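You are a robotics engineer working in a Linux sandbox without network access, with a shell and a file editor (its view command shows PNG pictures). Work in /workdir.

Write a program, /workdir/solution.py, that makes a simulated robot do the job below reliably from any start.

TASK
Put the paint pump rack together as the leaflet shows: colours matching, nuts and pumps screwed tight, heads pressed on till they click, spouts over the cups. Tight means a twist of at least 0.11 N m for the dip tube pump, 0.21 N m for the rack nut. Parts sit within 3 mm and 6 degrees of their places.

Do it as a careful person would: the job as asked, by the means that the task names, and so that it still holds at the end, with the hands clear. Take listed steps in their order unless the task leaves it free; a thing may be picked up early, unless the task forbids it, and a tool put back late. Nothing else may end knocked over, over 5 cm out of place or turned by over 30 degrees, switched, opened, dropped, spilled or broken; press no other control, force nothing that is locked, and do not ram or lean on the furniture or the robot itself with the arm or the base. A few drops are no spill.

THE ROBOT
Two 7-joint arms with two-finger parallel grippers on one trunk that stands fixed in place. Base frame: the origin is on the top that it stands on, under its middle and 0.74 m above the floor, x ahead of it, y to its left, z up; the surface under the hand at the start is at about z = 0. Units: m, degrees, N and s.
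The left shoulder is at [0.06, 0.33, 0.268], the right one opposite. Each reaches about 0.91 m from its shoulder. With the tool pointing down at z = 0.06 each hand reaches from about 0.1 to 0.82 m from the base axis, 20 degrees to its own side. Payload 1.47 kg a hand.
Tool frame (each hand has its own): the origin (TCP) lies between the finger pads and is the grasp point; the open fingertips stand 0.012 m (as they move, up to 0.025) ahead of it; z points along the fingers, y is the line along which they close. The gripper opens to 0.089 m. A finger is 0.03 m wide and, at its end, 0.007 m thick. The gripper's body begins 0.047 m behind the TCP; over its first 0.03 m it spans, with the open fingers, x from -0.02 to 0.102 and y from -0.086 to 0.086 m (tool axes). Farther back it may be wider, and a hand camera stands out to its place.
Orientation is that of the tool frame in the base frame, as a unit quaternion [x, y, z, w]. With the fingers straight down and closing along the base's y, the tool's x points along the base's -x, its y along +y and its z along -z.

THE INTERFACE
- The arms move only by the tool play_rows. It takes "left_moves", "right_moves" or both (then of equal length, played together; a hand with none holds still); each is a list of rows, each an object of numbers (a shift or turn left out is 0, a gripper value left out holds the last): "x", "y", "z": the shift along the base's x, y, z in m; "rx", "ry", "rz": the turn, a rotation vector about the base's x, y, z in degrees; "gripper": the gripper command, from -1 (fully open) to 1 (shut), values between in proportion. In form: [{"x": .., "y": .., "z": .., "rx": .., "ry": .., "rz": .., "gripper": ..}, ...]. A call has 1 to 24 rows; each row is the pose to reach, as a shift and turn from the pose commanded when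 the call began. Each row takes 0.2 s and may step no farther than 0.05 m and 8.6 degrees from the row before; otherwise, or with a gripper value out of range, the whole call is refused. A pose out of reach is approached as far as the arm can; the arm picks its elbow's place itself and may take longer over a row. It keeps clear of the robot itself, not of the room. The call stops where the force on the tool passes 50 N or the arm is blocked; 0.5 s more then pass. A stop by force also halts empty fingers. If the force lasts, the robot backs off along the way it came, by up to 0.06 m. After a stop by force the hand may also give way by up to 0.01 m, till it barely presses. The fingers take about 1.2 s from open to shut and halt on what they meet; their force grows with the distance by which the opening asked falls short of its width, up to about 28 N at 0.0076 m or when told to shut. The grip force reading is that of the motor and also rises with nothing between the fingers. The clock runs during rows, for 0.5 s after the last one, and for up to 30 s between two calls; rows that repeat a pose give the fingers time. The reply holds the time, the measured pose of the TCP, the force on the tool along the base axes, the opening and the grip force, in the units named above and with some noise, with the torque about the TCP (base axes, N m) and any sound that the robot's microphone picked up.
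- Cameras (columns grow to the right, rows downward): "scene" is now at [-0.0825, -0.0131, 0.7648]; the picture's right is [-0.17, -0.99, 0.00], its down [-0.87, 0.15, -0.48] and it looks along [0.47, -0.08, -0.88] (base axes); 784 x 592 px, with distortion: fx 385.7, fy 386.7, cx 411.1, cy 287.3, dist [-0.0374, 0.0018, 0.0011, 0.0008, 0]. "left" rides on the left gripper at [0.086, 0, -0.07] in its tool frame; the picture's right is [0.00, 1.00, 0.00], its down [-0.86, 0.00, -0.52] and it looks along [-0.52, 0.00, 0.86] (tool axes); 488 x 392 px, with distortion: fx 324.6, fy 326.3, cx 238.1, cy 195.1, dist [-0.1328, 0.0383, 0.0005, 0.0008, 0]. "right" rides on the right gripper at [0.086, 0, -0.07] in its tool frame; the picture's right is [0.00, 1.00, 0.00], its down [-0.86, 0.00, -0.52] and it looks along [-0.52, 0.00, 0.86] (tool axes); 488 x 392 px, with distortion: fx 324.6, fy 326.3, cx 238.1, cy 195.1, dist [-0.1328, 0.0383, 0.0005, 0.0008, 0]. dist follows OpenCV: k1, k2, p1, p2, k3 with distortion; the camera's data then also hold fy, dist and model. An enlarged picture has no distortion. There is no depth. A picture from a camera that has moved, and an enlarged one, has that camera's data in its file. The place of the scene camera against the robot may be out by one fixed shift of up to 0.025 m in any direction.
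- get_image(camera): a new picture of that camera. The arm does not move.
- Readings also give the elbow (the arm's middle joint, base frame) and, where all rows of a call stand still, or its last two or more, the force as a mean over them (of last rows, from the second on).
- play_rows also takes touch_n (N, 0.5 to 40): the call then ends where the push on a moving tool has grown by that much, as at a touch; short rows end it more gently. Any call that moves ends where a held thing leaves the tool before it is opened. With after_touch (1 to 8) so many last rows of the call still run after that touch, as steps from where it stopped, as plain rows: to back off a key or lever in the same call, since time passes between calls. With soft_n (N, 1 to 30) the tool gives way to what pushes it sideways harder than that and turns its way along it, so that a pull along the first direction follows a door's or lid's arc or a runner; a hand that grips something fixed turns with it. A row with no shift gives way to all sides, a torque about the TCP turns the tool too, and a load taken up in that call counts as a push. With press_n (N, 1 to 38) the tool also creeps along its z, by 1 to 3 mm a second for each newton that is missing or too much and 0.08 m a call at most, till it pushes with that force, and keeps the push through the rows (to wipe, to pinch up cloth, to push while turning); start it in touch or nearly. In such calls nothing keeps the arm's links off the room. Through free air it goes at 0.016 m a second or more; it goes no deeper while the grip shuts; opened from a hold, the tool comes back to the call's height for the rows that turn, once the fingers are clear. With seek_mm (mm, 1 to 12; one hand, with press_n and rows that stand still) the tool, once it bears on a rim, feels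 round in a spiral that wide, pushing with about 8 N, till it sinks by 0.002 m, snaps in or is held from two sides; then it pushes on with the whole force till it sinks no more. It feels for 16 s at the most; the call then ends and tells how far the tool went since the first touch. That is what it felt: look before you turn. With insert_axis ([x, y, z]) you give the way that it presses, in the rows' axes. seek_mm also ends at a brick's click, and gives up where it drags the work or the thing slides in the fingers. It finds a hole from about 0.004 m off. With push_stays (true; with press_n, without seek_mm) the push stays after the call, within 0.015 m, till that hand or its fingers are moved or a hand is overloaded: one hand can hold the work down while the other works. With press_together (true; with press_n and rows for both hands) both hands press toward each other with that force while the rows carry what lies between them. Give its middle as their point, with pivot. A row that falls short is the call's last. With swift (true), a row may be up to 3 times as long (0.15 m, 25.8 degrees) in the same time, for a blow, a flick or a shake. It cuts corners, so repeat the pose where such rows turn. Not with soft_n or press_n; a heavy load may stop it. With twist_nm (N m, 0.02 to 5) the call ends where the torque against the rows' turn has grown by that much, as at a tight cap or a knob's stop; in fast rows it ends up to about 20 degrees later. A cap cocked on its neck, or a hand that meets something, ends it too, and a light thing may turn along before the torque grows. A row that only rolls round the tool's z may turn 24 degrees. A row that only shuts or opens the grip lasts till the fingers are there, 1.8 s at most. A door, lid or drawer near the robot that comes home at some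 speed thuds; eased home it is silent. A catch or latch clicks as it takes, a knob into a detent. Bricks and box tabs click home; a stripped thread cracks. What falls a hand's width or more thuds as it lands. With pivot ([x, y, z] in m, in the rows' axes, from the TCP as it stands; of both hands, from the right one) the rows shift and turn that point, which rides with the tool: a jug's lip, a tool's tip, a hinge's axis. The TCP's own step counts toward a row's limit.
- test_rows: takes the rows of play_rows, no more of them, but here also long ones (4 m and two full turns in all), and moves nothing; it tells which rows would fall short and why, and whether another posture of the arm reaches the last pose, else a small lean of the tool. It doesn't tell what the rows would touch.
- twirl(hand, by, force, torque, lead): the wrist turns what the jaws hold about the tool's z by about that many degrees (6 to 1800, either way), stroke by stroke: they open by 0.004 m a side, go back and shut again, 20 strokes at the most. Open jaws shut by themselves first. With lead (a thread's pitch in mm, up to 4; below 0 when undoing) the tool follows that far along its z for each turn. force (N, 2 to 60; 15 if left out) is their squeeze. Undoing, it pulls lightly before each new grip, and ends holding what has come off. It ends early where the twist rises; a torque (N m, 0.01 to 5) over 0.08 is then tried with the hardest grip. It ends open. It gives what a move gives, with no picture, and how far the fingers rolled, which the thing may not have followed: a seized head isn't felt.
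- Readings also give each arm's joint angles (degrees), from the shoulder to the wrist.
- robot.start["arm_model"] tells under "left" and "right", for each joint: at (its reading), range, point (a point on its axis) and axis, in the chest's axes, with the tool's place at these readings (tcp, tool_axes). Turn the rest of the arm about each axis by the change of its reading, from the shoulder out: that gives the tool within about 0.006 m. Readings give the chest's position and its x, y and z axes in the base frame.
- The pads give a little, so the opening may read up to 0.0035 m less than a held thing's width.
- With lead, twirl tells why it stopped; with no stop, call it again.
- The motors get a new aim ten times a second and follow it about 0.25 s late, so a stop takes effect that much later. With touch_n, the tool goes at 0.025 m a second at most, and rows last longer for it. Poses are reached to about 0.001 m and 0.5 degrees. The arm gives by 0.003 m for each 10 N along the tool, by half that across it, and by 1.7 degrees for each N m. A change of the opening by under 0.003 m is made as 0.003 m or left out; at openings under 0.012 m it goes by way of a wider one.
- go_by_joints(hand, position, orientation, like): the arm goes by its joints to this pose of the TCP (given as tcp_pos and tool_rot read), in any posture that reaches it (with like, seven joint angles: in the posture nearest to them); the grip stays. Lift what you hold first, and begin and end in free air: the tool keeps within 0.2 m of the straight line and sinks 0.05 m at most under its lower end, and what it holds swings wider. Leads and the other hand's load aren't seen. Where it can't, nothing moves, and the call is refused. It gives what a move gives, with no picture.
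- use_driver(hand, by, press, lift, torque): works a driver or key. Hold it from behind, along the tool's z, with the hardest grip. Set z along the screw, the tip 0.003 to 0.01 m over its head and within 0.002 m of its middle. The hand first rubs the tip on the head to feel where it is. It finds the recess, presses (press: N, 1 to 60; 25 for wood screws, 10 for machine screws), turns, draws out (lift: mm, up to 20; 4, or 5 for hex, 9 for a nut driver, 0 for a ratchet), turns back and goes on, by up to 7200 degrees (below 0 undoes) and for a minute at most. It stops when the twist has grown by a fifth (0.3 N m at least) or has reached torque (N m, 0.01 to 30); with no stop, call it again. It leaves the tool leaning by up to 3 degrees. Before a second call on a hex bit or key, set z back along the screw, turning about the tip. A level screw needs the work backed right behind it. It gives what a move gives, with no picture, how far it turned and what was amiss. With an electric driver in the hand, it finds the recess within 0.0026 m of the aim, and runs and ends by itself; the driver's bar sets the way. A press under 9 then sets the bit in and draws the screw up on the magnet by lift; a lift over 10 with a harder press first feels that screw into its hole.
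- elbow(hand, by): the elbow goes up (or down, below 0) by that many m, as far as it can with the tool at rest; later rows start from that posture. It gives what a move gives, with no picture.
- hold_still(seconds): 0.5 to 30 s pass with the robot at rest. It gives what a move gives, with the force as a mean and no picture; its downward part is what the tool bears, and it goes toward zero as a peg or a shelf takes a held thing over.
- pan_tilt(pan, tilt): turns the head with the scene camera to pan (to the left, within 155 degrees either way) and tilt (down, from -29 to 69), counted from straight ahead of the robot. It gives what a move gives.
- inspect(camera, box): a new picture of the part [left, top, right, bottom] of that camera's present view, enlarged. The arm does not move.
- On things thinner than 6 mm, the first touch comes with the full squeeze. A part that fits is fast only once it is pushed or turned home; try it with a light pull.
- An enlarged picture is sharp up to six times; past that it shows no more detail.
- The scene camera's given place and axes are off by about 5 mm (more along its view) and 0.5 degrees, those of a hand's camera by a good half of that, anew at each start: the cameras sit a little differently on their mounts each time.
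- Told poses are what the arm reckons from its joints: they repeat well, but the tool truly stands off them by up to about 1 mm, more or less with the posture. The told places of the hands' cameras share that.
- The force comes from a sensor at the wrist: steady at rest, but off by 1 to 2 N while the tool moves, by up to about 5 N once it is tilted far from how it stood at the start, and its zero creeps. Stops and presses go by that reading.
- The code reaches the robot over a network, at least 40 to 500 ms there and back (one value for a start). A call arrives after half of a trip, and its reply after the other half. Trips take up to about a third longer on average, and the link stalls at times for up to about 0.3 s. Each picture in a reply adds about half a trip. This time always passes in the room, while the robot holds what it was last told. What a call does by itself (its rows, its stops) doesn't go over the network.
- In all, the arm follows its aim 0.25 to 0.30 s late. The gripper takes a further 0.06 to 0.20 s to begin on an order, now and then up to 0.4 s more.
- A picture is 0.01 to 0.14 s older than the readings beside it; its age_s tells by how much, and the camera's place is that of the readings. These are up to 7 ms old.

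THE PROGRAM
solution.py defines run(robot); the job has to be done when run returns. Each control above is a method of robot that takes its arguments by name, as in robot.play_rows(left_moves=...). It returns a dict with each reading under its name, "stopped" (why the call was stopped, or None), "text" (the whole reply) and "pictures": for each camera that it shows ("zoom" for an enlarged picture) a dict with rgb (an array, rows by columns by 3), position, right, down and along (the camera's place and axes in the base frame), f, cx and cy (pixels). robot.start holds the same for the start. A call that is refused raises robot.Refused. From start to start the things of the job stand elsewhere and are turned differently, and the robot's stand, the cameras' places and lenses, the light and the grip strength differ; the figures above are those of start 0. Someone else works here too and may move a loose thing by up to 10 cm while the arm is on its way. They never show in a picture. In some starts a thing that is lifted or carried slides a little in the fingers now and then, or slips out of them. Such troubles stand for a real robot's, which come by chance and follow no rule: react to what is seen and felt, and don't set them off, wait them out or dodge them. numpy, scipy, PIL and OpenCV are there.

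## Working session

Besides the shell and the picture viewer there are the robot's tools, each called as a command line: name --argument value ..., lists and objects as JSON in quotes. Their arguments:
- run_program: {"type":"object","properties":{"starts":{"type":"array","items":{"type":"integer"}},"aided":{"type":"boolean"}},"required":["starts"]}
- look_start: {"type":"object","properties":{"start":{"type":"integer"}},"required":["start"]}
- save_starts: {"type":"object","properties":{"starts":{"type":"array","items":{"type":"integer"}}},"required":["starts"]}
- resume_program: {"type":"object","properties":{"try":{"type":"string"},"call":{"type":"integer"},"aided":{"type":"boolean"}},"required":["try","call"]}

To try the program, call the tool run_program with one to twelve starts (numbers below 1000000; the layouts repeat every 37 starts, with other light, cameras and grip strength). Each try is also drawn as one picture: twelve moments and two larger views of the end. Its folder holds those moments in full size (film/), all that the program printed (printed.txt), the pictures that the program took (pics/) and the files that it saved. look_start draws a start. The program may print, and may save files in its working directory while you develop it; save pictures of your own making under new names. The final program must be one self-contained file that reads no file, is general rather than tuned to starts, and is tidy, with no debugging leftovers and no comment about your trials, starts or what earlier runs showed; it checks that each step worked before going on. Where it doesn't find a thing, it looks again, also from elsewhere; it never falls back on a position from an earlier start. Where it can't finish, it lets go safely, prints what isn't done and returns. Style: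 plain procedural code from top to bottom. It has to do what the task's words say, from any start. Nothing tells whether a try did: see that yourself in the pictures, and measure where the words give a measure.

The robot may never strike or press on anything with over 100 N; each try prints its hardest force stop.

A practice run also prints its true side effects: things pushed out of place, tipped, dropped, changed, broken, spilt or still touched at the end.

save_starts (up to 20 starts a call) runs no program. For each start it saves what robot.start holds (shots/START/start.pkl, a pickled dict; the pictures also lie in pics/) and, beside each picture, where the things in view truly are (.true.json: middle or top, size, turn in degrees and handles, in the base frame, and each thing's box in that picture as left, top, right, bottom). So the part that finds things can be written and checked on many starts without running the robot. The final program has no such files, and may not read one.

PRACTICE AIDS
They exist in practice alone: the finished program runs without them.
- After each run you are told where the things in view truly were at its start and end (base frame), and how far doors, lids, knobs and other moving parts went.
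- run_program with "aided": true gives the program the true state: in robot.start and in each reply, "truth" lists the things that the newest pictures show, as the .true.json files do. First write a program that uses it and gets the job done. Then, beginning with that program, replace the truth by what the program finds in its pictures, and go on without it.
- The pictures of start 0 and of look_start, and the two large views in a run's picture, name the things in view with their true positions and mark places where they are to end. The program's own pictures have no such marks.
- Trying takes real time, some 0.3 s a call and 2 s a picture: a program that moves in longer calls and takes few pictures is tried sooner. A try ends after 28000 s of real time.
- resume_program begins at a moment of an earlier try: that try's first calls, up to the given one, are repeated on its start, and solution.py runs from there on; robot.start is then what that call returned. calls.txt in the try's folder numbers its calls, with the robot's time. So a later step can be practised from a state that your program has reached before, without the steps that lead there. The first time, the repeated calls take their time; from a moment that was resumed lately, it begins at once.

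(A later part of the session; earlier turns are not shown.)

run_program --starts '[1,3,5,16,20,21,26,29,32,33]'

```text
start 1: the program ran to its end; ended at 503 s after 301 calls; force stops 0; side effects: none; picture: runs/031_start1/film.png
truly, at the start (base frame, m): pump rack base middle [0.436, -0.07, 0.066], turned -92.0 degrees; square bottle middle [0.5, 0.179, 0.061], turned 67.0 degrees; drip cup middle [0.245, 0.217, 0.02], turned -17.0 degrees; square bottle middle [0.296, 0.379, 0.061], turned -69.0 degrees; drip cup middle [0.162, 0.065, 0.02], turned 96.0 degrees; square bottle middle [0.343, 0.216, 0.061], turned -24.0 degrees; drip cup middle [0.224, 0.138, 0.02], turned 71.0 degrees; neck plate middle [0.31, -0.065, 0.004], turned -92.0 degrees; dip tube pump middle [0.377, -0.286, 0.017], turned -146.0 degrees; pump head middle [0.33, -0.387, 0.014], turned 91.0 degrees; dip tube pump middle [0.511, -0.514, 0.019], turned -121.0 degrees; pump head middle [0.192, -0.14, 0.014], turned 148.0 degrees; dip tube pump middle [0.322, -0.213, 0.027], turned 37.0 degrees; pump head middle [0.541, -0.407, 0.014], turned 152.0 degrees; rack nut middle [0.099, -0.002, 0.01], turned -9.0 degrees; rack nut middle [0.109, -0.077, 0.01], turned 125.0 degrees
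truly, at the end (base frame, m): pump rack base middle [0.436, -0.07, 0.066], turned -92.0 degrees; square bottle middle [0.463, 0.014, 0.078], turned -2.0 degrees; drip cup middle [0.245, 0.217, 0.02], turned -17.0 degrees; square bottle middle [0.46, -0.071, 0.078], turned 177.0 degrees; drip cup middle [0.162, 0.065, 0.02], turned 96.0 degrees; square bottle middle [0.456, -0.156, 0.078], turned -2.0 degrees; drip cup middle [0.224, 0.138, 0.02], turned 71.0 degrees; neck plate middle [0.548, -0.104, 0.004], turned -99.0 degrees; dip tube pump middle [0.377, -0.286, 0.017], turned -147.0 degrees; pump head middle [0.33, -0.387, 0.014], turned 91.0 degrees; dip tube pump middle [0.511, -0.514, 0.019], turned -121.0 degrees; pump head middle [0.192, -0.14, 0.014], turned 148.0 degrees; dip tube pump middle [0.41, 0.252, 0.019], turned 0.0 degrees; pump head middle [0.541, -0.407, 0.014], turned 152.0 degrees; rack nut middle [0.099, -0.002, 0.01], turned -9.0 degrees; rack nut middle [0.109, -0.077, 0.01], turned 125.0 degrees
plate: the plate has slipped in the fingers
the plate is nowhere to be seen
Not done: plate, nut 1, nut 2, red pump, yellow pump, blue pump, cup 1, cup 2, cup 3, red head, yellow head, blue head.

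start 3: the program ran to its end; ended at 369 s after 207 calls; force stops 0; side effects: none; picture: runs/031_start3/film.png
truly, at the start (base frame, m): pump rack base middle [0.376, 0.071, 0.066], turned -89.0 degrees; square bottle middle [0.129, 0.17, 0.061], turned 138.0 degrees; drip cup middle [0.373, 0.326, 0.02], turned 108.0 degrees; square bottle middle [0.323, 0.55, 0.061], turned -19.0 degrees; square bottle middle [0.464, 0.454, 0.061], turned -68.0 degrees; drip cup middle [0.251, 0.378, 0.02], turned 169.0 degrees; neck plate middle [0.228, 0.041, 0.004], turned -88.0 degrees; dip tube pump middle [0.503, -0.484, 0.019], turned 132.0 degrees; pump head middle [0.161, -0.067, 0.014], turned 179.0 degrees; dip tube pump middle [0.412, -0.306, 0.082], turned 96.0 degrees; pump head middle [0.087, 0.032, 0.014], turned -13.0 degrees; dip tube pump middle [0.357, -0.352, 0.019], turned -16.0 degrees; pump head middle [0.272, -0.293, 0.014], turned 174.0 degrees; rack nut middle [0.291, 0.313, 0.01], turned 24.0 degrees; rack nut middle [0.103, -0.121, 0.01], turned 102.0 degrees; leaflet middle [0.582, 0.073, 0.133], turned -97.0 degrees
truly, at the end (base frame, m): pump rack base middle [0.376, 0.071, 0.066], turned -89.0 degrees; square bottle middle [0.399, 0.156, 0.078], turned 91.0 degrees; drip cup middle [0.373, 0.326, 0.02], turned 108.0 degrees; square bottle middle [0.384, 0.582, 0.026], turned -52.0 degrees; square bottle middle [0.482, 0.439, 0.061], turned -55.0 degrees; drip cup middle [0.251, 0.378, 0.02], turned 169.0 degrees; neck plate middle [0.228, 0.041, 0.004], turned -88.0 degrees; dip tube pump middle [0.503, -0.484, 0.019], turned 132.0 degrees; pump head middle [0.161, -0.067, 0.014], turned 179.0 degrees; dip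 tube pump middle [0.412, -0.306, 0.082], turned 96.0 degrees; pump head middle [0.087, 0.032, 0.014], turned -13.0 degrees; dip tube pump middle [0.357, -0.352, 0.019], turned -16.0 degrees; pump head middle [0.272, -0.293, 0.014], turned 174.0 degrees; rack nut middle [0.291, 0.313, 0.01], turned 24.0 degrees; rack nut middle [0.103, -0.121, 0.01], turned 102.0 degrees
yellow bottle: the left arm was stopped: stopped (left hand): the held thing left the tool; the commanded pose is now the measured one
the yellow bottle is nowhere to be seen
Not done: yellow bottle, blue bottle, plate, nut 1, nut 2, red pump, yellow pump, blue pump, cup 1, cup 2, cup 3, red head, yellow head, blue head.

start 5: the program ran to its end; ended at 1680 s after 944 calls; force stops 0; side effects: none; picture: runs/031_start5/film.png
truly, at the start (base frame, m): pump rack base middle [0.39, 0.05, 0.066], turned -90.0 degrees; square bottle middle [0.482, 0.465, 0.061], turned -40.0 degrees; drip cup middle [0.443, 0.289, 0.02], turned 60.0 degrees; square bottle middle [0.57, 0.342, 0.061], turned 137.0 degrees; drip cup middle [0.318, 0.428, 0.02], turned -50.0 degrees; square bottle middle [0.324, 0.346, 0.061], turned -122.0 degrees; drip cup middle [0.095, 0.037, 0.02], turned -119.0 degrees; neck plate middle [0.234, -0.007, 0.004], turned -98.0 degrees; dip tube pump middle [0.4, -0.432, 0.019], turned 38.0 degrees; pump head middle [0.109, -0.19, 0.014], turned 64.0 degrees; dip tube pump middle [0.475, -0.422, 0.019], turned 52.0 degrees; pump head middle [0.135, -0.052, 0.014], turned -176.0 degrees; dip tube pump middle [0.252, -0.121, 0.019], turned 12.0 degrees; pump head middle [0.234, -0.254, 0.014], turned -158.0 degrees; rack nut middle [0.149, 0.216, 0.01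], turned 154.0 degrees; rack nut middle [0.369, -0.257, 0.01], turned -58.0 degrees
truly, at the end (base frame, m): pump rack base middle [0.389, 0.05, 0.066], turned -90.0 degrees; square bottle middle [0.413, 0.135, 0.078], turned 180.0 degrees; drip cup middle [0.355, 0.135, 0.037], turned -136.0 degrees; square bottle middle [0.413, 0.05, 0.078], turned 0.0 degrees; drip cup middle [0.355, -0.036, 0.037], turned 114.0 degrees; square bottle middle [0.412, -0.035, 0.078], turned -180.0 degrees; drip cup middle [0.355, 0.05, 0.037], turned 46.0 degrees; neck plate middle [0.413, 0.05, 0.118], turned -90.0 degrees; dip tube pump middle [0.413, 0.135, 0.102], turned -14.0 degrees; pump head middle [0.39, 0.135, 0.173], turned -91.0 degrees; dip tube pump middle [0.413, 0.05, 0.102], turned -75.0 degrees; pump head middle [0.39, 0.05, 0.173], turned -90.0 degrees; dip tube pump middle [0.412, -0.035, 0.102], turned 46.0 degrees; pump head middle [0.389, -0.035, 0.173], turned -90.0 degrees; rack nut middle [0.413, -0.1, 0.132], turned -167.0 degrees; rack nut middle [0.413, 0.2, 0.132], turned 107.0 degrees
blue pump: the blue pump does not go in
The rack is put together.

start 16: the program ran to its end; ended at 2101 s after 913 calls; force stops 0; side effects: none; picture: runs/031_start16/film.png
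truly, at the start (base frame, m): pump rack base middle [0.41, 0.05, 0.066], turned -93.0 degrees; square bottle middle [0.555, 0.281, 0.061], turned 109.0 degrees; drip cup middle [0.367, 0.366, 0.02], turned -24.0 degrees; square bottle middle [0.468, 0.369, 0.061], turned 56.0 degrees; drip cup middle [0.197, 0.274, 0.02], turned 83.0 degrees; square bottle middle [0.331, 0.518, 0.061], turned -16.0 degrees; drip cup middle [0.102, 0.087, 0.02], turned 9.0 degrees; neck plate middle [0.29, 0.117, 0.004], turned -92.0 degrees; dip tube pump middle [0.216, -0.322, 0.019], turned 123.0 degrees; pump head middle [0.33, -0.317, 0.014], turned 180.0 degrees; dip tube pump middle [0.471, -0.338, 0.019], turned -173.0 degrees; pump head middle [0.197, -0.103, 0.014], turned 78.0 degrees; dip tube pump middle [0.252, 0.009, 0.018], turned 30.0 degrees; pump head middle [0.561, -0.272, 0.014], turned 84.0 degrees; rack nut middle [0.204, 0.045, 0.01], turned -148.0 degrees; rack nut middle [0.177, -0.18, 0.01], turned 133.0 degrees
truly, at the end (base frame, m): pump rack base middle [0.408, 0.05, 0.066], turned -93.0 degrees; square bottle middle [0.435, 0.134, 0.078], turned -2.0 degrees; drip cup middle [0.378, 0.136, 0.037], turned 152.0 degrees; square bottle middle [0.431, 0.049, 0.078], turned -2.0 degrees; drip cup middle [0.374, 0.051, 0.037], turned -130.0 degrees; square bottle middle [0.427, -0.037, 0.078], turned -93.0 degrees; drip cup middle [0.369, -0.034, 0.037], turned 99.0 degrees; neck plate middle [0.432, 0.049, 0.118], turned -93.0 degrees; dip tube pump middle [0.435, 0.134, 0.102], turned -163.0 degrees; pump head middle [0.412, 0.135, 0.173], turned -93.0 degrees; dip tube pump middle [0.431, 0.049, 0.102], turned 148.0 degrees; pump head middle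 [0.408, 0.05, 0.173], turned -92.0 degrees; dip tube pump middle [0.427, -0.037, 0.102], turned 14.0 degrees; pump head middle [0.404, -0.036, 0.174], turned -93.0 degrees; rack nut middle [0.439, 0.199, 0.132], turned 21.0 degrees; rack nut middle [0.425, -0.101, 0.132], turned 177.0 degrees
blue pump: the blue pump does not go in
The rack is put together.

start 20: the program ran to its end; ended at 1805 s after 880 calls; force stops 0; side effects: none; picture: runs/031_start20/film.png
truly, at the start (base frame, m): pump rack base middle [0.411, -0.064, 0.066], turned -89.0 degrees; square bottle middle [0.601, 0.343, 0.061], turned -64.0 degrees; drip cup middle [0.567, 0.233, 0.02], turned 53.0 degrees; square bottle middle [0.4, 0.212, 0.061], turned 124.0 degrees; drip cup middle [0.131, 0.03, 0.02], turned -20.0 degrees; square bottle middle [0.391, 0.32, 0.061], turned 17.0 degrees; drip cup middle [0.215, 0.298, 0.02], turned 102.0 degrees; neck plate middle [0.258, 0.017, 0.004], turned -92.0 degrees; dip tube pump middle [0.414, -0.568, 0.019], turned 138.0 degrees; pump head middle [0.189, -0.305, 0.014], turned -56.0 degrees; dip tube pump middle [0.587, -0.469, 0.019], turned 9.0 degrees; pump head middle [0.308, -0.374, 0.014], turned 81.0 degrees; dip tube pump middle [0.271, -0.094, 0.027], turned 2.0 degrees; rack nut middle [0.117, 0.098, 0.01], turned -125.0 degrees; rack nut middle [0.137, -0.076, 0.01], turned 108.0 degrees; drying stand middle [0.435, -0.407, 0.054], turned -103.0 degrees
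truly, at the end (base frame, m): pump rack base middle [0.411, -0.065, 0.066], turned -89.0 degrees; square bottle middle [0.432, 0.021, 0.078], turned -179.0 degrees; drip cup middle [0.377, -0.066, 0.037], turned 174.0 degrees; square bottle middle [0.434, -0.065, 0.078], turned 92.0 degrees; drip cup middle [0.375, 0.019, 0.037], turned 116.0 degrees; square bottle middle [0.436, -0.149, 0.078], turned -89.0 degrees; drip cup middle [0.378, -0.151, 0.037], turned -107.0 degrees; neck plate middle [0.434, -0.065, 0.118], turned -89.0 degrees; dip tube pump middle [0.432, 0.021, 0.102], turned 166.0 degrees; pump head middle [0.409, 0.021, 0.173], turned -89.0 degrees; dip tube pump middle [0.434, -0.065, 0.102], turned 111.0 degrees; pump head middle [0.411, -0.065, 0.174], turned -88.0 degrees; dip tube pump middle [0.436, -0.149, 0.102], turned 126.0 degrees; pump head middle [0.413, -0.15, 0.173], turned -88.0 degrees; rack nut middle [0.437, -0.215, 0.132], turned -83.0 degrees; rack nut middle [0.432, 0.085, 0.132], turned -86.0 degrees
blue pump: the blue pump does not go in
The rack is put together.

start 21: the program ran to its end; ended at 397 s after 220 calls; force stops 0; side effects: none; picture: runs/031_start21/film.png
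truly, at the start (base frame, m): pump rack base middle [0.396, 0.256, 0.066], turned 90.0 degrees; square bottle middle [0.176, 0.622, 0.061], turned 17.0 degrees; drip cup middle [0.406, 0.507, 0.02], turned 6.0 degrees; square bottle middle [0.168, 0.429, 0.061], turned 43.0 degrees; drip cup middle [0.339, 0.713, 0.02], turned 64.0 degrees; square bottle middle [0.523, 0.571, 0.061], turned -110.0 degrees; drip cup middle [0.294, 0.512, 0.02], turned 6.0 degrees; neck plate middle [0.265, 0.264, 0.004], turned -88.0 degrees; dip tube pump middle [0.161, 0.032, 0.019], turned 12.0 degrees; pump head middle [0.218, -0.16, 0.014], turned -87.0 degrees; dip tube pump middle [0.216, -0.052, 0.015], turned -142.0 degrees; pump head middle [0.352, -0.111, 0.014], turned 152.0 degrees; dip tube pump middle [0.559, -0.015, 0.019], turned -169.0 degrees; pump head middle [0.434, -0.225, 0.014], turned -81.0 degrees; rack nut middle [0.061, 0.496, 0.01], turned -95.0 degrees; rack nut middle [0.18, 0.193, 0.01], turned 100.0 degrees
truly, at the end (base frame, m): pump rack base middle [0.396, 0.256, 0.066], turned 90.0 degrees; square bottle middle [0.372, 0.171, 0.078], turned 180.0 degrees; drip cup middle [0.406, 0.507, 0.02], turned 6.0 degrees; square bottle middle [0.373, 0.256, 0.078], turned 90.0 degrees; drip cup middle [0.339, 0.713, 0.02], turned 64.0 degrees; square bottle middle [0.373, 0.342, 0.078], turned -91.0 degrees; drip cup middle [0.294, 0.512, 0.02], turned 6.0 degrees; neck plate middle [0.297, 0.301, 0.004], turned -90.0 degrees; dip tube pump middle [0.161, 0.032, 0.019], turned 12.0 degrees; pump head middle [0.218, -0.16, 0.014], turned -87.0 degrees; dip tube pump middle [0.216, -0.052, 0.015], turned -142.0 degrees; pump head middle [0.352,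 -0.111, 0.014], turned 152.0 degrees; dip tube pump middle [0.559, -0.015, 0.019], turned -169.0 degrees; pump head middle [0.434, -0.225, 0.014], turned -81.0 degrees; rack nut middle [0.18, 0.193, 0.01], turned 100.0 degrees
plate: the right arm finds no free way
plate: there is no way to take hold of the plate
plate: there is no way to take hold of the plate
plate: there is no way to take hold of the plate
Not done: plate, nut 1, nut 2, red pump, yellow pump, blue pump, cup 1, cup 2, cup 3, red head, yellow head, blue head.

start 26: the program crashed; ended at 1948 s after 877 calls; force stops 0; side effects: pr head2 is still touched; picture: runs/031_start26/film.png
truly, at the start (base frame, m): pump rack base middle [0.393, 0.046, 0.066], turned -93.0 degrees; square bottle middle [0.417, 0.516, 0.061], turned -41.0 degrees; drip cup middle [0.094, 0.108, 0.02], turned 88.0 degrees; square bottle middle [0.528, 0.316, 0.061], turned 151.0 degrees; drip cup middle [0.359, 0.346, 0.02], turned -9.0 degrees; square bottle middle [0.26, 0.402, 0.061], turned 122.0 degrees; drip cup middle [0.436, 0.4, 0.02], turned 35.0 degrees; neck plate middle [0.264, 0.05, 0.004], turned -90.0 degrees; dip tube pump middle [0.48, -0.248, 0.019], turned 93.0 degrees; pump head middle [0.266, -0.346, 0.014], turned -140.0 degrees; dip tube pump middle [0.339, -0.156, 0.019], turned 132.0 degrees; pump head middle [0.174, 0.118, 0.014], turned 94.0 degrees; dip tube pump middle [0.156, -0.206, 0.015], turned 14.0 degrees; pump head middle [0.1, 0.029, 0.014], turned -168.0 degrees; rack nut middle [0.306, 0.287, 0.01], turned -175.0 degrees; rack nut middle [0.261, -0.225, 0.01], turned 176.0 degrees
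truly, at the end (base frame, m): pump rack base middle [0.393, 0.046, 0.066], turned -93.0 degrees; square bottle middle [0.42, 0.13, 0.078], turned 178.0 degrees; drip cup middle [0.363, 0.133, 0.037], turned -140.0 degrees; square bottle middle [0.416, 0.045, 0.078], turned 88.0 degrees; drip cup middle [0.359, 0.048, 0.037], turned 169.0 degrees; square bottle middle [0.412, -0.04, 0.078], turned -2.0 degrees; neck plate middle [0.416, 0.045, 0.118], turned -93.0 degrees; dip tube pump middle [0.42, 0.13, 0.102], turned -3.0 degrees; pump head middle [0.397, 0.131, 0.174], turned -93.0 degrees; dip tube pump middle [0.416, 0.045, 0.102], turned 14.0 degrees; pump head middle [0.393, 0.047, 0.174], turned -93.0 degrees; dip tube pump middle [0.412, -0.04, 0.102], turned -177.0 degrees; pump head middle [0.099, 0.028, 0.273], turned -169.0 degrees; rack nut middle [0.424, 0.195, 0.132], turned 46.0 degrees
red pump: the red pump does not go in
blue head: the left arm finds no free way
the left arm finds no free way
Traceback (most recent call last):
  File "solution.py", line 2052, in run
    try: _run(robot)
         ~~~~^^^^^^^
  File "solution.py", line 1905, in run
    park(hand)
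    ~~~~^^^^^^
  File "solution.py", line 696, in park
    travel(hand, PARKED)
    ~~~~~~^^^^^^^^^^^^^^
  File "solution.py", line 689, in travel
    for joints in find_way(hand, goal):
                  ~~~~~~~~^^^^^^^^^^^^
  File "solution.py", line 656, in find_way
    raise Trouble(f"the {hand} arm finds no free way")
<run_path>.Trouble: the left arm finds no free way

start 29: the program ran to its end; ended at 1723 s after 875 calls; force stops 0; side effects: none; picture: runs/031_start29/film.png
truly, at the start (base frame, m): pump rack base middle [0.348, 0.051, 0.066], turned -88.0 degrees; square bottle middle [0.291, 0.502, 0.061], turned -80.0 degrees; drip cup middle [0.287, 0.333, 0.02], turned -148.0 degrees; square bottle middle [0.468, 0.342, 0.061], turned -173.0 degrees; drip cup middle [0.102, 0.112, 0.02], turned 130.0 degrees; square bottle middle [0.392, 0.527, 0.061], turned 2.0 degrees; drip cup middle [0.187, 0.369, 0.02], turned -9.0 degrees; neck plate middle [0.228, 0.111, 0.004], turned -92.0 degrees; dip tube pump middle [0.231, -0.016, 0.016], turned -107.0 degrees; pump head middle [0.608, -0.323, 0.014], turned 14.0 degrees; dip tube pump middle [0.292, -0.459, 0.015], turned 19.0 degrees; pump head middle [0.236, -0.261, 0.014], turned 15.0 degrees; dip tube pump middle [0.23, -0.106, 0.019], turned -23.0 degrees; pump head middle [0.101, -0.144, 0.014], turned 177.0 degrees; rack nut middle [0.387, 0.295, 0.01], turned -86.0 degrees; rack nut middle [0.081, -0.024, 0.01], turned 130.0 degrees
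truly, at the end (base frame, m): pump rack base middle [0.348, 0.051, 0.066], turned -88.0 degrees; square bottle middle [0.369, 0.136, 0.078], turned -178.0 degrees; drip cup middle [0.316, -0.035, 0.037], turned -160.0 degrees; square bottle middle [0.371, 0.052, 0.078], turned 92.0 degrees; drip cup middle [0.311, 0.135, 0.037], turned 178.0 degrees; square bottle middle [0.374, -0.033, 0.078], turned -87.0 degrees; drip cup middle [0.314, 0.05, 0.037], turned -157.0 degrees; neck plate middle [0.371, 0.051, 0.118], turned -88.0 degrees; dip tube pump middle [0.369, 0.136, 0.102], turned -7.0 degrees; pump head middle [0.346, 0.136, 0.174], turned -88.0 degrees; dip tube pump middle [0.371, 0.052, 0.102], turned -15.0 degrees; pump head middle [0.348, 0.051, 0.174], turned -89.0 degrees; dip tube pump middle [0.374, -0.033, 0.102], turned -171.0 degrees; pump head middle [0.351, -0.034, 0.173], turned -88.0 degrees; rack nut middle [0.376, -0.098, 0.132], turned 18.0 degrees; rack nut middle [0.367, 0.201, 0.132], turned 18.0 degrees
The rack is put together.

start 32: the program ran to its end; ended at 1523 s after 845 calls; force stops 0; side effects: none; picture: runs/031_start32/film.png
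truly, at the start (base frame, m): pump rack base middle [0.42, -0.002, 0.066], turned 87.0 degrees; square bottle middle [0.345, 0.3, 0.061], turned -23.0 degrees; drip cup middle [0.229, 0.352, 0.02], turned -132.0 degrees; square bottle middle [0.471, 0.399, 0.061], turned 22.0 degrees; drip cup middle [0.441, 0.286, 0.02], turned 15.0 degrees; square bottle middle [0.091, 0.158, 0.061], turned -113.0 degrees; drip cup middle [0.2, 0.112, 0.02], turned 4.0 degrees; neck plate middle [0.27, -0.043, 0.004], turned -93.0 degrees; dip tube pump middle [0.478, -0.516, 0.019], turned 55.0 degrees; pump head middle [0.384, -0.491, 0.014], turned 24.0 degrees; dip tube pump middle [0.344, -0.545, 0.015], turned -88.0 degrees; pump head middle [0.168, -0.012, 0.014], turned -60.0 degrees; dip tube pump middle [0.238, -0.391, 0.015], turned 21.0 degrees; pump head middle [0.233, -0.277, 0.014], turned 173.0 degrees; rack nut middle [0.223, 0.203, 0.01], turned -56.0 degrees; rack nut middle [0.165, -0.241, 0.01], turned 180.0 degrees
truly, at the end (base frame, m): pump rack base middle [0.419, -0.002, 0.066], turned 86.0 degrees; square bottle middle [0.39, -0.086, 0.078], turned -94.0 degrees; drip cup middle [0.459, 0.081, 0.037], turned -105.0 degrees; square bottle middle [0.395, -0.001, 0.078], turned -93.0 degrees; drip cup middle [0.454, -0.004, 0.037], turned 27.0 degrees; square bottle middle [0.401, 0.084, 0.078], turned -93.0 degrees; drip cup middle [0.448, -0.089, 0.037], turned -58.0 degrees; neck plate middle [0.395, -0.001, 0.118], turned -94.0 degrees; dip tube pump middle [0.39, -0.086, 0.102], turned 41.0 degrees; pump head middle [0.413, -0.085, 0.174], turned 91.0 degrees; dip tube pump middle [0.395, -0.001, 0.102], turned -178.0 degrees; pump head middle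 [0.418, -0.002, 0.173], turned 87.0 degrees; dip tube pump middle [0.401, 0.084, 0.102], turned 179.0 degrees; pump head middle [0.424, 0.082, 0.173], turned 87.0 degrees; rack nut middle [0.386, -0.15, 0.132], turned -47.0 degrees; rack nut middle [0.405, 0.149, 0.132], turned -87.0 degrees
red pump: the red pump does not go in
The rack is put together.

start 33: the program ran to its end; ended at 1585 s after 840 calls; force stops 0; side effects: none; picture: runs/031_start33/film.png
truly, at the start (base frame, m): pump rack base middle [0.397, 0.053, 0.066], turned -90.0 degrees; square bottle middle [0.382, 0.455, 0.061], turned 179.0 degrees; drip cup middle [0.274, 0.476, 0.02], turned 70.0 degrees; square bottle middle [0.318, 0.331, 0.061], turned 122.0 degrees; drip cup middle [0.57, 0.406, 0.02], turned 165.0 degrees; square bottle middle [0.195, 0.134, 0.061], turned -103.0 degrees; drip cup middle [0.39, 0.323, 0.02], turned -89.0 degrees; neck plate middle [0.272, -0.008, 0.004], turned -90.0 degrees; dip tube pump middle [0.499, -0.35, 0.019], turned 62.0 degrees; pump head middle [0.176, -0.259, 0.014], turned 95.0 degrees; dip tube pump middle [0.449, -0.221, 0.085], turned 163.0 degrees; pump head middle [0.309, -0.313, 0.014], turned -123.0 degrees; dip tube pump middle [0.282, 0.07, 0.016], turned 82.0 degrees; pump head middle [0.087, -0.134, 0.014], turned 160.0 degrees; rack nut middle [0.181, 0.363, 0.01], turned -107.0 degrees; rack nut middle [0.106, 0.076, 0.01], turned 10.0 degrees
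truly, at the end (base frame, m): pump rack base middle [0.396, 0.053, 0.066], turned -90.0 degrees; square bottle middle [0.42, 0.138, 0.078], turned 91.0 degrees; drip cup middle [0.362, 0.052, 0.037], turned -155.0 degrees; square bottle middle [0.419, 0.053, 0.078], turned 89.0 degrees; drip cup middle [0.361, 0.137, 0.037], turned 105.0 degrees; square bottle middle [0.419, -0.032, 0.078], turned -90.0 degrees; drip cup middle [0.362, -0.033, 0.037], turned 91.0 degrees; neck plate middle [0.42, 0.053, 0.118], turned -90.0 degrees; dip tube pump middle [0.42, 0.138, 0.102], turned -59.0 degrees; pump head middle [0.397, 0.138, 0.174], turned -90.0 degrees; dip tube pump middle [0.419, 0.053, 0.102], turned 158.0 degrees; pump head middle [0.396, 0.053, 0.173], turned -90.0 degrees; dip tube pump middle [0.419, -0.032, 0.102], turned -70.0 degrees; pump head middle [0.396, -0.032, 0.174], turned -90.0 degrees; rack nut middle [0.419, 0.203, 0.132], turned 145.0 degrees; rack nut middle [0.42, -0.097, 0.132], turned 43.0 degrees
The rack is put together.
```

```bash
cd /workdir && wc -l src/* && cat w/brief.sh && cat src/10_head* src/20_shapes* src/25_looks*
```

```text
  112 src/10_head.py
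  117 src/20_shapes.py
  142 src/25_looks.py
  192 src/30_arm.py
  136 src/40_motion.py
  117 src/50_camera.py
  282 src/60_see.py
   79 src/70_find.py
  122 src/75_watch.py
  149 src/80_plan.py
  130 src/85_handle.py
  312 src/90_job.py
 1890 total
#!/bin/bash
# brief.sh run start...
r=$1; shift
for s in "$@"; do echo == $s; python3 - /workdir/runs/${r}_start$s/log.txt <<'PY'
import sys,re
part='';tries=0
for l in open(sys.argv[1]):
    l=l.rstrip()
    if l.startswith('CP'):
        part=l.split()[1]+'@'+l.split()[2]; continue
    nums=[abs(float(x)) for x in re.findall(r'-?\d+\.\d+',l)]
    if ' hold ' in l and nums[0]>0.33 and max(nums[1:7])<2.6: continue
    if ' seat ' in l and nums[6]>0.45 and max(nums[:6])<2.6: continue
    if 'recheck' in l and ('None' in l or ('True' in l and max(nums)<4.5)): continue
    if ' plan ' in l and 'relay' not in l and 'None' not in l and nums[0]<9: continue
    if re.search(r'push |heard: snap$|stem_enters True|survey missing \[\]|^REFUSED|set_down|  roll |twirl z.*strokes: \d+$|twirl.*asked for$',l): continue
    if 'is_down False' in l: tries+=1; last=nums[2]; continue
    if 'is_down True' in l:
        if tries>2: print(part,'tries',tries,last)
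        tries=0; continue
    if 'thread_takes True' in l: continue
    if tries: print(part,'tries',tries,last); tries=0
    l=re.sub(r' F \[[^]]*\]| cpu .*|stopped \((left|right) hand\): |, .way., \[0.0, 0.0, 0.03\]','',l); l=re.sub(r' +',' ',l)
    print(part,l[:170])
PY
done
"""Puts the paint pump rack together: bottles, neck plate, nuts, pumps, cups, heads.

Poses are 4 x 4 matrices in the base frame, lengths are in metres and angles in degrees.
Every thing is found by laying its outline over pictures, and every move is checked against
a model of the things, the room and the robot before it is made.
"""
import functools
import itertools

import cv2
import numpy as np
from scipy.spatial.transform import Rotation

X, Y, Z = np.eye(3)
HANDS = ("left", "right")
OTHER = {"left": "right", "right": "left"}
MIRROR = {"left": -1, "right": 1}
COLOURS = ("red", "yellow", "blue")
FULL_OPEN = 0.0888
PARKED = np.array([90.0, -12, 0, 28, 0, 0, 0])

ROBOT = {}   # the link to the robot, its last reading, arm models and camera corrections
THINGS = {}  # name -> kind, colour and pose of every thing that has been found
HELD = {}    # hand -> name of the thing that it holds, and that thing's pose in the tool frame


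class Trouble(Exception):
    """A step did not go as planned."""


# ---------------------------------------------------------------- geometry

def dot(a, b):
    return np.einsum("...i,...i", a, b)


def length(v):
    return np.sqrt(dot(v, v))


def unit(v):
    return v / np.maximum(length(v), 1e-12)[..., None]


def shift(x=0.0, y=0.0, z=0.0):
    x, y, z = np.broadcast_arrays(x, y, z)
    pose = np.tile(np.eye(4), x.shape + (1, 1))
    pose[..., :3, 3] = np.stack([x, y, z], -1)
    return pose


def turn(axis, degrees):
    angle = np.radians(np.asarray(degrees, float))[..., None, None]
    k = np.cross(np.eye(3), axis)
    pose = np.tile(np.eye(4), angle.shape[:-2] + (1, 1))
    pose[..., :3, :3] += np.sin(angle) * k + (1 - np.cos(angle)) * (k @ k)
    return pose


def place_of(pose):
    return pose[..., :3, 3]


def moved(pose, by):
    by = np.asarray(by, float)
    return shift(by[..., 0], by[..., 1], by[..., 2]) @ pose


def rotated(pose, vectors):
    return vectors @ np.swapaxes(pose[..., :3, :3], -1, -2)


def carried(pose, points):
    return rotated(pose, points) + pose[..., None, :3, 3]


def twisted(pose, by, rotation_vector):
    """The pose shifted, and turned about its own origin; both are given in base axes."""
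    result = moved(pose, by)
    result[:3, :3] = Rotation.from_rotvec(rotation_vector).as_matrix() @ pose[:3, :3]
    return result


def difference(target, pose):
    """The shift, and the turn as a rotation vector in degrees, that lead to the target."""
    spin = Rotation.from_matrix(target[:3, :3] @ pose[:3, :3].T).as_rotvec(degrees=True)
    return place_of(target) - place_of(pose), spin


def distance(a, b):
    return length(place_of(a) - place_of(b))


def alike(a, b, reach, degrees):
    """Whether the poses are within that distance and angle of each other."""
    trace = (a[..., :3, :3] * b[..., :3, :3]).sum((-1, -2))
    return (distance(a, b) < reach) & (trace > 1 + 2 * np.cos(np.radians(degrees)))


def angle_between(a, b):
    return np.degrees(np.arccos(np.clip(dot(unit(a), unit(b)), -1, 1)))


def heading(vector):
    return np.degrees(np.arctan2(vector[..., 1], vector[..., 0]))


def combinations(*values):
    """All combinations of the values, as one flat array for each argument."""
    return [grid.ravel() for grid in np.meshgrid(*values, indexing="ij")]


# ---------------------------------------------------------------- shapes
# A solid is a pose, half sizes and the radius by which its edges along z are rounded.

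def block(x, y, z, rounding=0.0):
    low, high = np.sort([x, y, z]).T
    return shift(*(low + high) / 2), (high - low) / 2, rounding


def rod(radius, z, x=0.0, y=0.0):
    return block((x - radius, x + radius), (y - radius, y + radius), z, radius)


def placed(pose, solids):
    return [(pose @ at, half, rounding) for at, half, rounding in solids]


def both(half):
    return -half, half


# The rack's origin lies on the table under its middle pocket, with the cup rings toward -x.
POCKET_Y = {"red": 0.085, "yellow": 0.0, "blue": -0.085}
POST_Y = (0.15, -0.15)
RING_X = -0.058
BASE_TOP, POCKET_TOP, RING_TOP = 0.017, 0.0378, 0.0253
POST_TOP, PLATE_TOP, STUD_TOP = 0.114, 0.122, 0.131
BOTTLE_HEIGHT = 0.122
NECK_TOP = BASE_TOP + BOTTLE_HEIGHT
TUBE_LENGTH, COLLAR_TOP, STEM_TOP = 0.091, 0.0215, 0.0485
STAND_TOP, STAND_HOLES = 0.107, (-0.065, 0, 0.065)
LEAFLET_LEAN = 30.0

# Things stand on their origin. A pump's origin is the middle of its collar's lower rim,
# a head's spout points along x, and the leaflet's origin is the middle of its lower edge.
SOLIDS = {
    "rack": [block((-0.090, 0.042), both(0.17), (0, BASE_TOP))]
    + [block(both(0.031), (y - 0.031, y + 0.031), (0, POCKET_TOP)) for y in POCKET_Y.values()]
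    + [rod(0.021, (0, RING_TOP), RING_X, y) for y in POCKET_Y.values()]
    + [rod(0.008, (0, POST_TOP), 0, y) for y in POST_Y]
    + [rod(0.004, (POST_TOP, STUD_TOP), 0, y) for y in POST_Y],
    "bottle": [block(both(0.026), both(0.026), (0, 0.094), 0.005),
               rod(0.0135, (0.094, BOTTLE_HEIGHT))],
    "plate": [block(both(0.0235), both(0.168), (0, 0.008))],
    "nut": [rod(0.011, (0, 0.006)), rod(0.0155, (0.006, 0.020))],
    "pump": [rod(0.019, (0, COLLAR_TOP)), rod(0.008, (-0.028, 0.028)),
             rod(0.0045, (0.028, STEM_TOP)), rod(0.003, (-TUBE_LENGTH, -0.028))],
    "cup": [rod(0.0175, (0, 0.02)), rod(0.020, (0.02, 0.04))],
    "head": [rod(0.013, (0, 0.02)), rod(0.015, (0.02, 0.027)),
             block((0.012, 0.057), both(0.004), (0.015, 0.023)), rod(0.005, (0.008, 0.02), 0.056)],
    "stand": [block(both(0.041), both(0.11), (0, 0.012)),
              block(both(0.025), both(0.11), (0.098, STAND_TOP)),
              block(both(0.025), both(0.11), (0.045, 0.052)),
              block(both(0.025), (0.1, 0.11), (0, STAND_TOP)),
              block(both(0.025), (-0.11, -0.1), (0, STAND_TOP))],
    "leaflet": placed(turn(Y, LEAFLET_LEAN), [block((-0.004, 0.06), both(0.212), (0, 0.303))]),
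}
MAST = [rod(0.048, (0, 0.09)), block((-0.11, 0.075), both(0.036), (0.085, 0.125))] + placed(
    shift(z=0.11) @ turn(Y, -15.5), [rod(0.024, (0, 0.62))]) + [
    block((-0.2, -0.03), both(0.08), (0.68, 0.85))]
TABLE = [block(both(2.0), both(2.0), (-0.5, 0))]


def balls_in(solid, radius):
    """Balls (x, y, z, radius) that line a solid from within."""
    at, half, rounding = solid
    radius = min(radius, half.min())
    inner = half - radius
    counts = np.ceil(2 * inner / max(1.3 * radius, 0.0075) - 1e-6).astype(int) + 1
    points = np.stack(combinations(*map(np.linspace, -inner, inner, counts)), -1)
    points = points[(np.abs(points) >= inner - 1e-9).any(1)]
    if rounding > radius:
        core = np.clip(points[:, :2], rounding - half[:2], half[:2] - rounding)
        out = points[:, :2] - core
        points[:, :2] = core + unit(out) * np.minimum(length(out), rounding - radius)[:, None]
    return np.c_[carried(at, points), np.full(len(points), radius)]


def ball_row(start, end, radius, count):
    points = np.moveaxis(np.linspace(start, end, count), 0, -2)
    return np.concatenate([points, np.full(points.shape[:-1] + (1,), radius)], -1)


def balls_at(pose, balls):
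    points = carried(pose, balls[:, :3])
    return np.concatenate([points, np.broadcast_to(balls[:, 3:], points.shape[:-1] + (1,))], -1)


@functools.cache
def thing_balls(kind):
    return np.concatenate([balls_in(solid, 0.012) for solid in SOLIDS[kind]])


def fingertip(opening):
    """How far the fingertips stand ahead of the TCP; they swing on links."""
    return np.sqrt(0.055 ** 2 - (opening / 2 - 0.0089) ** 2) - 0.030


def hand_balls(opening):
    """The gripper and its camera, in the tool frame."""
    y, tip = opening / 2, fingertip(opening)
    knuckle = (0, y + 0.044, tip - 0.067)
    finger = np.concatenate([
        balls_in(block(both(0.015), (y, y + 0.007), (tip - 0.037, tip)), 0.0005),
        balls_in(block(both(0.009), (y + 0.007, y + 0.014), (tip - 0.040, tip - 0.009)), 0.003),
        balls_in(block(both(0.016), (y + 0.001, y + 0.018), (tip - 0.050, tip - 0.034)), 0.008),
        ball_row((0, y + 0.014, tip - 0.042), knuckle, 0.008, 5),
        ball_row(knuckle, (0, 0.045, -0.078), 0.008, 4)])
    return np.concatenate([
        finger, finger * (1, -1, 1, 1),
        balls_in(block((-0.024, 0.031), both(0.053), (-0.085, -0.046)), 0.014),
        balls_in(block(both(0.038), both(0.05), (-0.165, -0.075)), 0.028),
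        balls_in(block((-0.058, -0.028), both(0.017), (-0.122, -0.078)), 0.011),
        balls_in(block((0.072, 0.108), both(0.017), (-0.098, -0.061)), 0.012),
        ball_row((0.04, 0, -0.117), (0.072, 0, -0.094), 0.008, 4),
        [(0, 0.042, -0.16, 0.012)]])


# ---------------------------------------------------------------- looks
# An outline is a table of points on edges. An edge shows where just one of its two faces is
# turned to the eye; its tint says how its inner side differs in colour from its outer one.
# An edge with a radius stands for the flank of a round body, and lies on that body's axis.

TINTS = {"any": (0, 0, 0), "light": (0.58, 0.58, 0.58), "dark": (-0.58, -0.58, -0.58),
         "red": (0.8, -0.4, -0.4), "yellow": (0.4, 0.4, -0.8), "blue": (-0.6, -0.2, 0.8),
         "wood": (0.7, 0, -0.7)}
NONE = np.zeros(3)


def edge_rows(points, tangents, face, other, out, tint, radius=0.0, slope=0.0):
    columns = np.broadcast_arrays(points, tangents, face, other, out, TINTS[tint])
    return np.column_stack([*columns, radius * np.ones(len(points)), np.full(len(points), slope)])


def ring(radius, z, tint, role="mark", x=0.0, y=0.0, count=24):
    """A circle round z: a mark on a top face, or the rim or the foot of a round body."""
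    out = rotated(turn(Z, (np.arange(count) + 0.5) * 360 / count), X[None])[:, 0]
    face, other = {"mark": (Z, NONE), "rim": (Z, out), "foot": (-Z, out)}[role]
    return edge_rows((x, y, z) + radius * out, np.cross(Z, out), face, other, out, tint)


def flanks(start, end, radii, tint, count=6):
    start, end = np.array(start, float), np.array(end, float)
    slope = (radii[1] - radii[0]) / length(end - start)
    return np.concatenate([
        edge_rows(np.linspace(start, end, count), unit(end - start), Z + X, -Z - X, NONE, tint,
                  side * np.linspace(*radii, count), slope) for side in (1, -1)])


def box_edges(solid, tint, spacing, marks=()):
    """A block's outline; the edges round the faces named in marks show as printed lines."""
    at, half, rounding = solid
    rows = []
    for a, b in itertools.combinations([*np.eye(3), *-np.eye(3)], 2):
        tangent = np.cross(a, b)
        if not tangent.any():
            continue
        span = np.abs(tangent) @ half
        steps = np.linspace(-0.8, 0.8, max(round(2 * span / spacing), 2))[:, None] * span
        radius = rounding * abs(tangent[2])
        points = carried(at, (a + b) * (half - radius) + steps * tangent)
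        marked = [face for face in marks if max(face @ a, face @ b) > 0]
        if marks and not marked:
            continue
        faces = (marked[0], NONE, a + b - marked[0]) if marked else (a, b, a + b)
        rows.append(edge_rows(points, *rotated(at, np.array([tangent, *faces])), tint, radius))
    return np.concatenate(rows)


def patch(tint, x, y, z, normal=NONE):
    """Points at which a thing shows a colour; without a normal they show from all sides."""
    return tint, np.stack(combinations(x, y, z), -1), normal


@functools.cache
def looks_of(kind, colour):
    """A thing's outline and its patches of colour."""
    if kind == "rack":
        edges = [box_edges(block((-0.089, 0.041), both(0.1692), (0.003, BASE_TOP)), "dark", 0.02)]
        patches = [patch("dark", (-0.07, -0.03, 0.02), (-0.13, -0.042, 0.042, 0.13), BASE_TOP, Z)]
        for tint, y in POCKET_Y.items():
            pocket = box_edges(block(both(0.0311), (y - 0.0311, y + 0.0311),
                                     (BASE_TOP, POCKET_TOP)), tint, 0.01)
            edges += [pocket[pocket[:, 2] > BASE_TOP + 0.002],
                      ring(0.0208, RING_TOP, "light", "rim", RING_X, y, 20)]
            patches += [patch(tint, both(0.029), (y - 0.015, y + 0.015), POCKET_TOP - 0.002),
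                        patch(tint, both(0.015), (y - 0.029, y + 0.029), POCKET_TOP - 0.002)]
        edges += [flanks((0, y, 0.05), (0, y, 0.108), (0.008, 0.008), "any") for y in POST_Y]
    elif kind == "cup ring":
        edges = [ring(0.0209, RING_TOP, "light", "rim"), ring(0.0171, RING_TOP, "dark"),
                 ring(0.0207, BASE_TOP, "light", "foot")]
        patches = []
    elif kind == "bottle":
        label = (0.022, 0.0775)
        edges = [ring(0.0128, BOTTLE_HEIGHT, "light", "rim"), ring(0.0108, BOTTLE_HEIGHT, "dark"),
                 box_edges(block(both(0.026), both(0.018), label), colour, 0.012, (X, -X)),
                 box_edges(block(both(0.018), both(0.026), label), colour, 0.012, (Y, -Y))]
        body = box_edges(block(both(0.026), both(0.026), (0.0006, 0.094), 0.008), "any", 0.012)
        edges.append(body[body[:, 2] < 0.09])
        patches = [patch(colour, *np.where(side[:2, None], 0.026 * side[:2, None], both(0.014)),
                         (0.028, 0.045, 0.072), side) for side in (X, -X, Y, -Y)]
    elif kind == "plate":
        edges = [box_edges(SOLIDS["plate"][0], "any", 0.012, (Z,))]
        edges += [ring(0.015, 0.008, "any", y=y, count=16) for y in POCKET_Y.values()]
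        edges += [ring(0.0045, 0.008, "any", y=y, count=10) for y in POST_Y]
        patches = []
    elif kind == "nut":
        edges = [ring(0.006, 0.02, "yellow"), ring(0.0148, 0.019, "dark", "rim", count=20),
                 ring(0.0148, 0.0065, "dark", "foot", count=12),
                 flanks(0.008 * Z, 0.017 * Z, (0.0152, 0.0152), "dark", 3)]
        patches = [patch("dark", both(0.0075), both(0.0075), 0.02, Z)]
    elif kind == "pump":
        edges = [flanks(0.002 * Z, 0.014 * Z, (0.019, 0.019), colour),
                 ring(0.0183, 0, colour, "foot", count=16),
                 ring(0.0168, COLLAR_TOP - 0.001, colour, "rim", count=16),
                 flanks(-0.019 * Z, -0.004 * Z, (0.008, 0.008), "light", 4),
                 flanks(-0.029 * Z, -0.022 * Z, (0.0038, 0.007), "light", 2),
                 flanks(-0.088 * Z, -0.033 * Z, (0.0027, 0.0027), "light", 10),
                 flanks(0.03 * Z, 0.045 * Z, (0.0045, 0.0045), "light", 4),
                 ring(0.0035, STEM_TOP - 0.0003, "light", "rim", count=6),
                 ring(0.002, -TUBE_LENGTH, "light", "foot", count=4)]
        patches = [patch(colour, both(0.01), both(0.01), (0.007, 0.014))]
    elif kind == "cup":
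        edges = [ring(0.0199, 0.0403, "light", "rim"), ring(0.0189, 0.0403, "dark"),
                 flanks(0.006 * Z, 0.035 * Z, (0.0157, 0.0192), "any", 4),
                 ring(0.0154, 0, "any", "foot", count=12)]
        patches = []
    elif kind == "head":
        edges = [ring(0.0147, 0.0252, colour, "rim"), ring(0.0129, 0, colour, "foot", count=16),
                 flanks(0.002 * Z, 0.013 * Z, (0.0129, 0.0129), colour, 3),
                 flanks((0.02, 0, 0.0193), (0.049, 0, 0.0193), (0.0039, 0.0039), colour, 8)]
        patches = [patch(colour, both(0.007), both(0.007), 0.025),
                   patch(colour, (0.025, 0.035, 0.045, 0.052), 0, 0.0193)]
    elif kind == "stand":
        edges = [box_edges(SOLIDS["stand"][0], "wood", 0.02),
                 box_edges(SOLIDS["stand"][1], "any", 0.015, (Z,))]
        edges += [ring(0.009, STAND_TOP, "any", y=y, count=10) for y in STAND_HOLES]
        patches = [patch("wood", both(0.017), np.linspace(-0.1, 0.1, 6), STAND_TOP, Z)]
    else:
        sheet = placed(turn(Y, LEAFLET_LEAN), [block((0, 0.001), both(0.21), (0.002, 0.299))])
        edges, patches = [box_edges(sheet[0], "light", 0.015, (-X,))], []
    return np.concatenate(edges), patches


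def outline(rows, eye):
    """The outline's points as seen from the eye, their outward normals, and which of them show."""
    points, tangent, face, other, out = (rows[:, i:i + 3] for i in range(0, 15, 3))
    radius, slope = rows[:, 18:19], rows[:, 19:]
    sight = eye[..., None, :] - points
    along = dot(sight, tangent)[..., None]
    square = sight - along * tangent
    far = np.maximum(length(square), 1e-6)[..., None]
    side = np.cross(tangent, square / far)
    side *= np.sign(dot(side, out)[..., None] + 1e-6 * radius)
    lean = np.clip((np.abs(radius) + slope * along) / far, -1, 1)
    normals = lean * square / far + np.sqrt(1 - lean ** 2) * side
    sight = unit(sight)
    shows = np.where(other.any(1), (dot(sight, face) > 0) != (dot(sight, other) > 0),
                     dot(sight, face) > 0.2) & (np.abs(lean[..., 0]) < 0.8)
    return points + np.abs(radius) * normals, unit(normals - slope * tangent), shows
```

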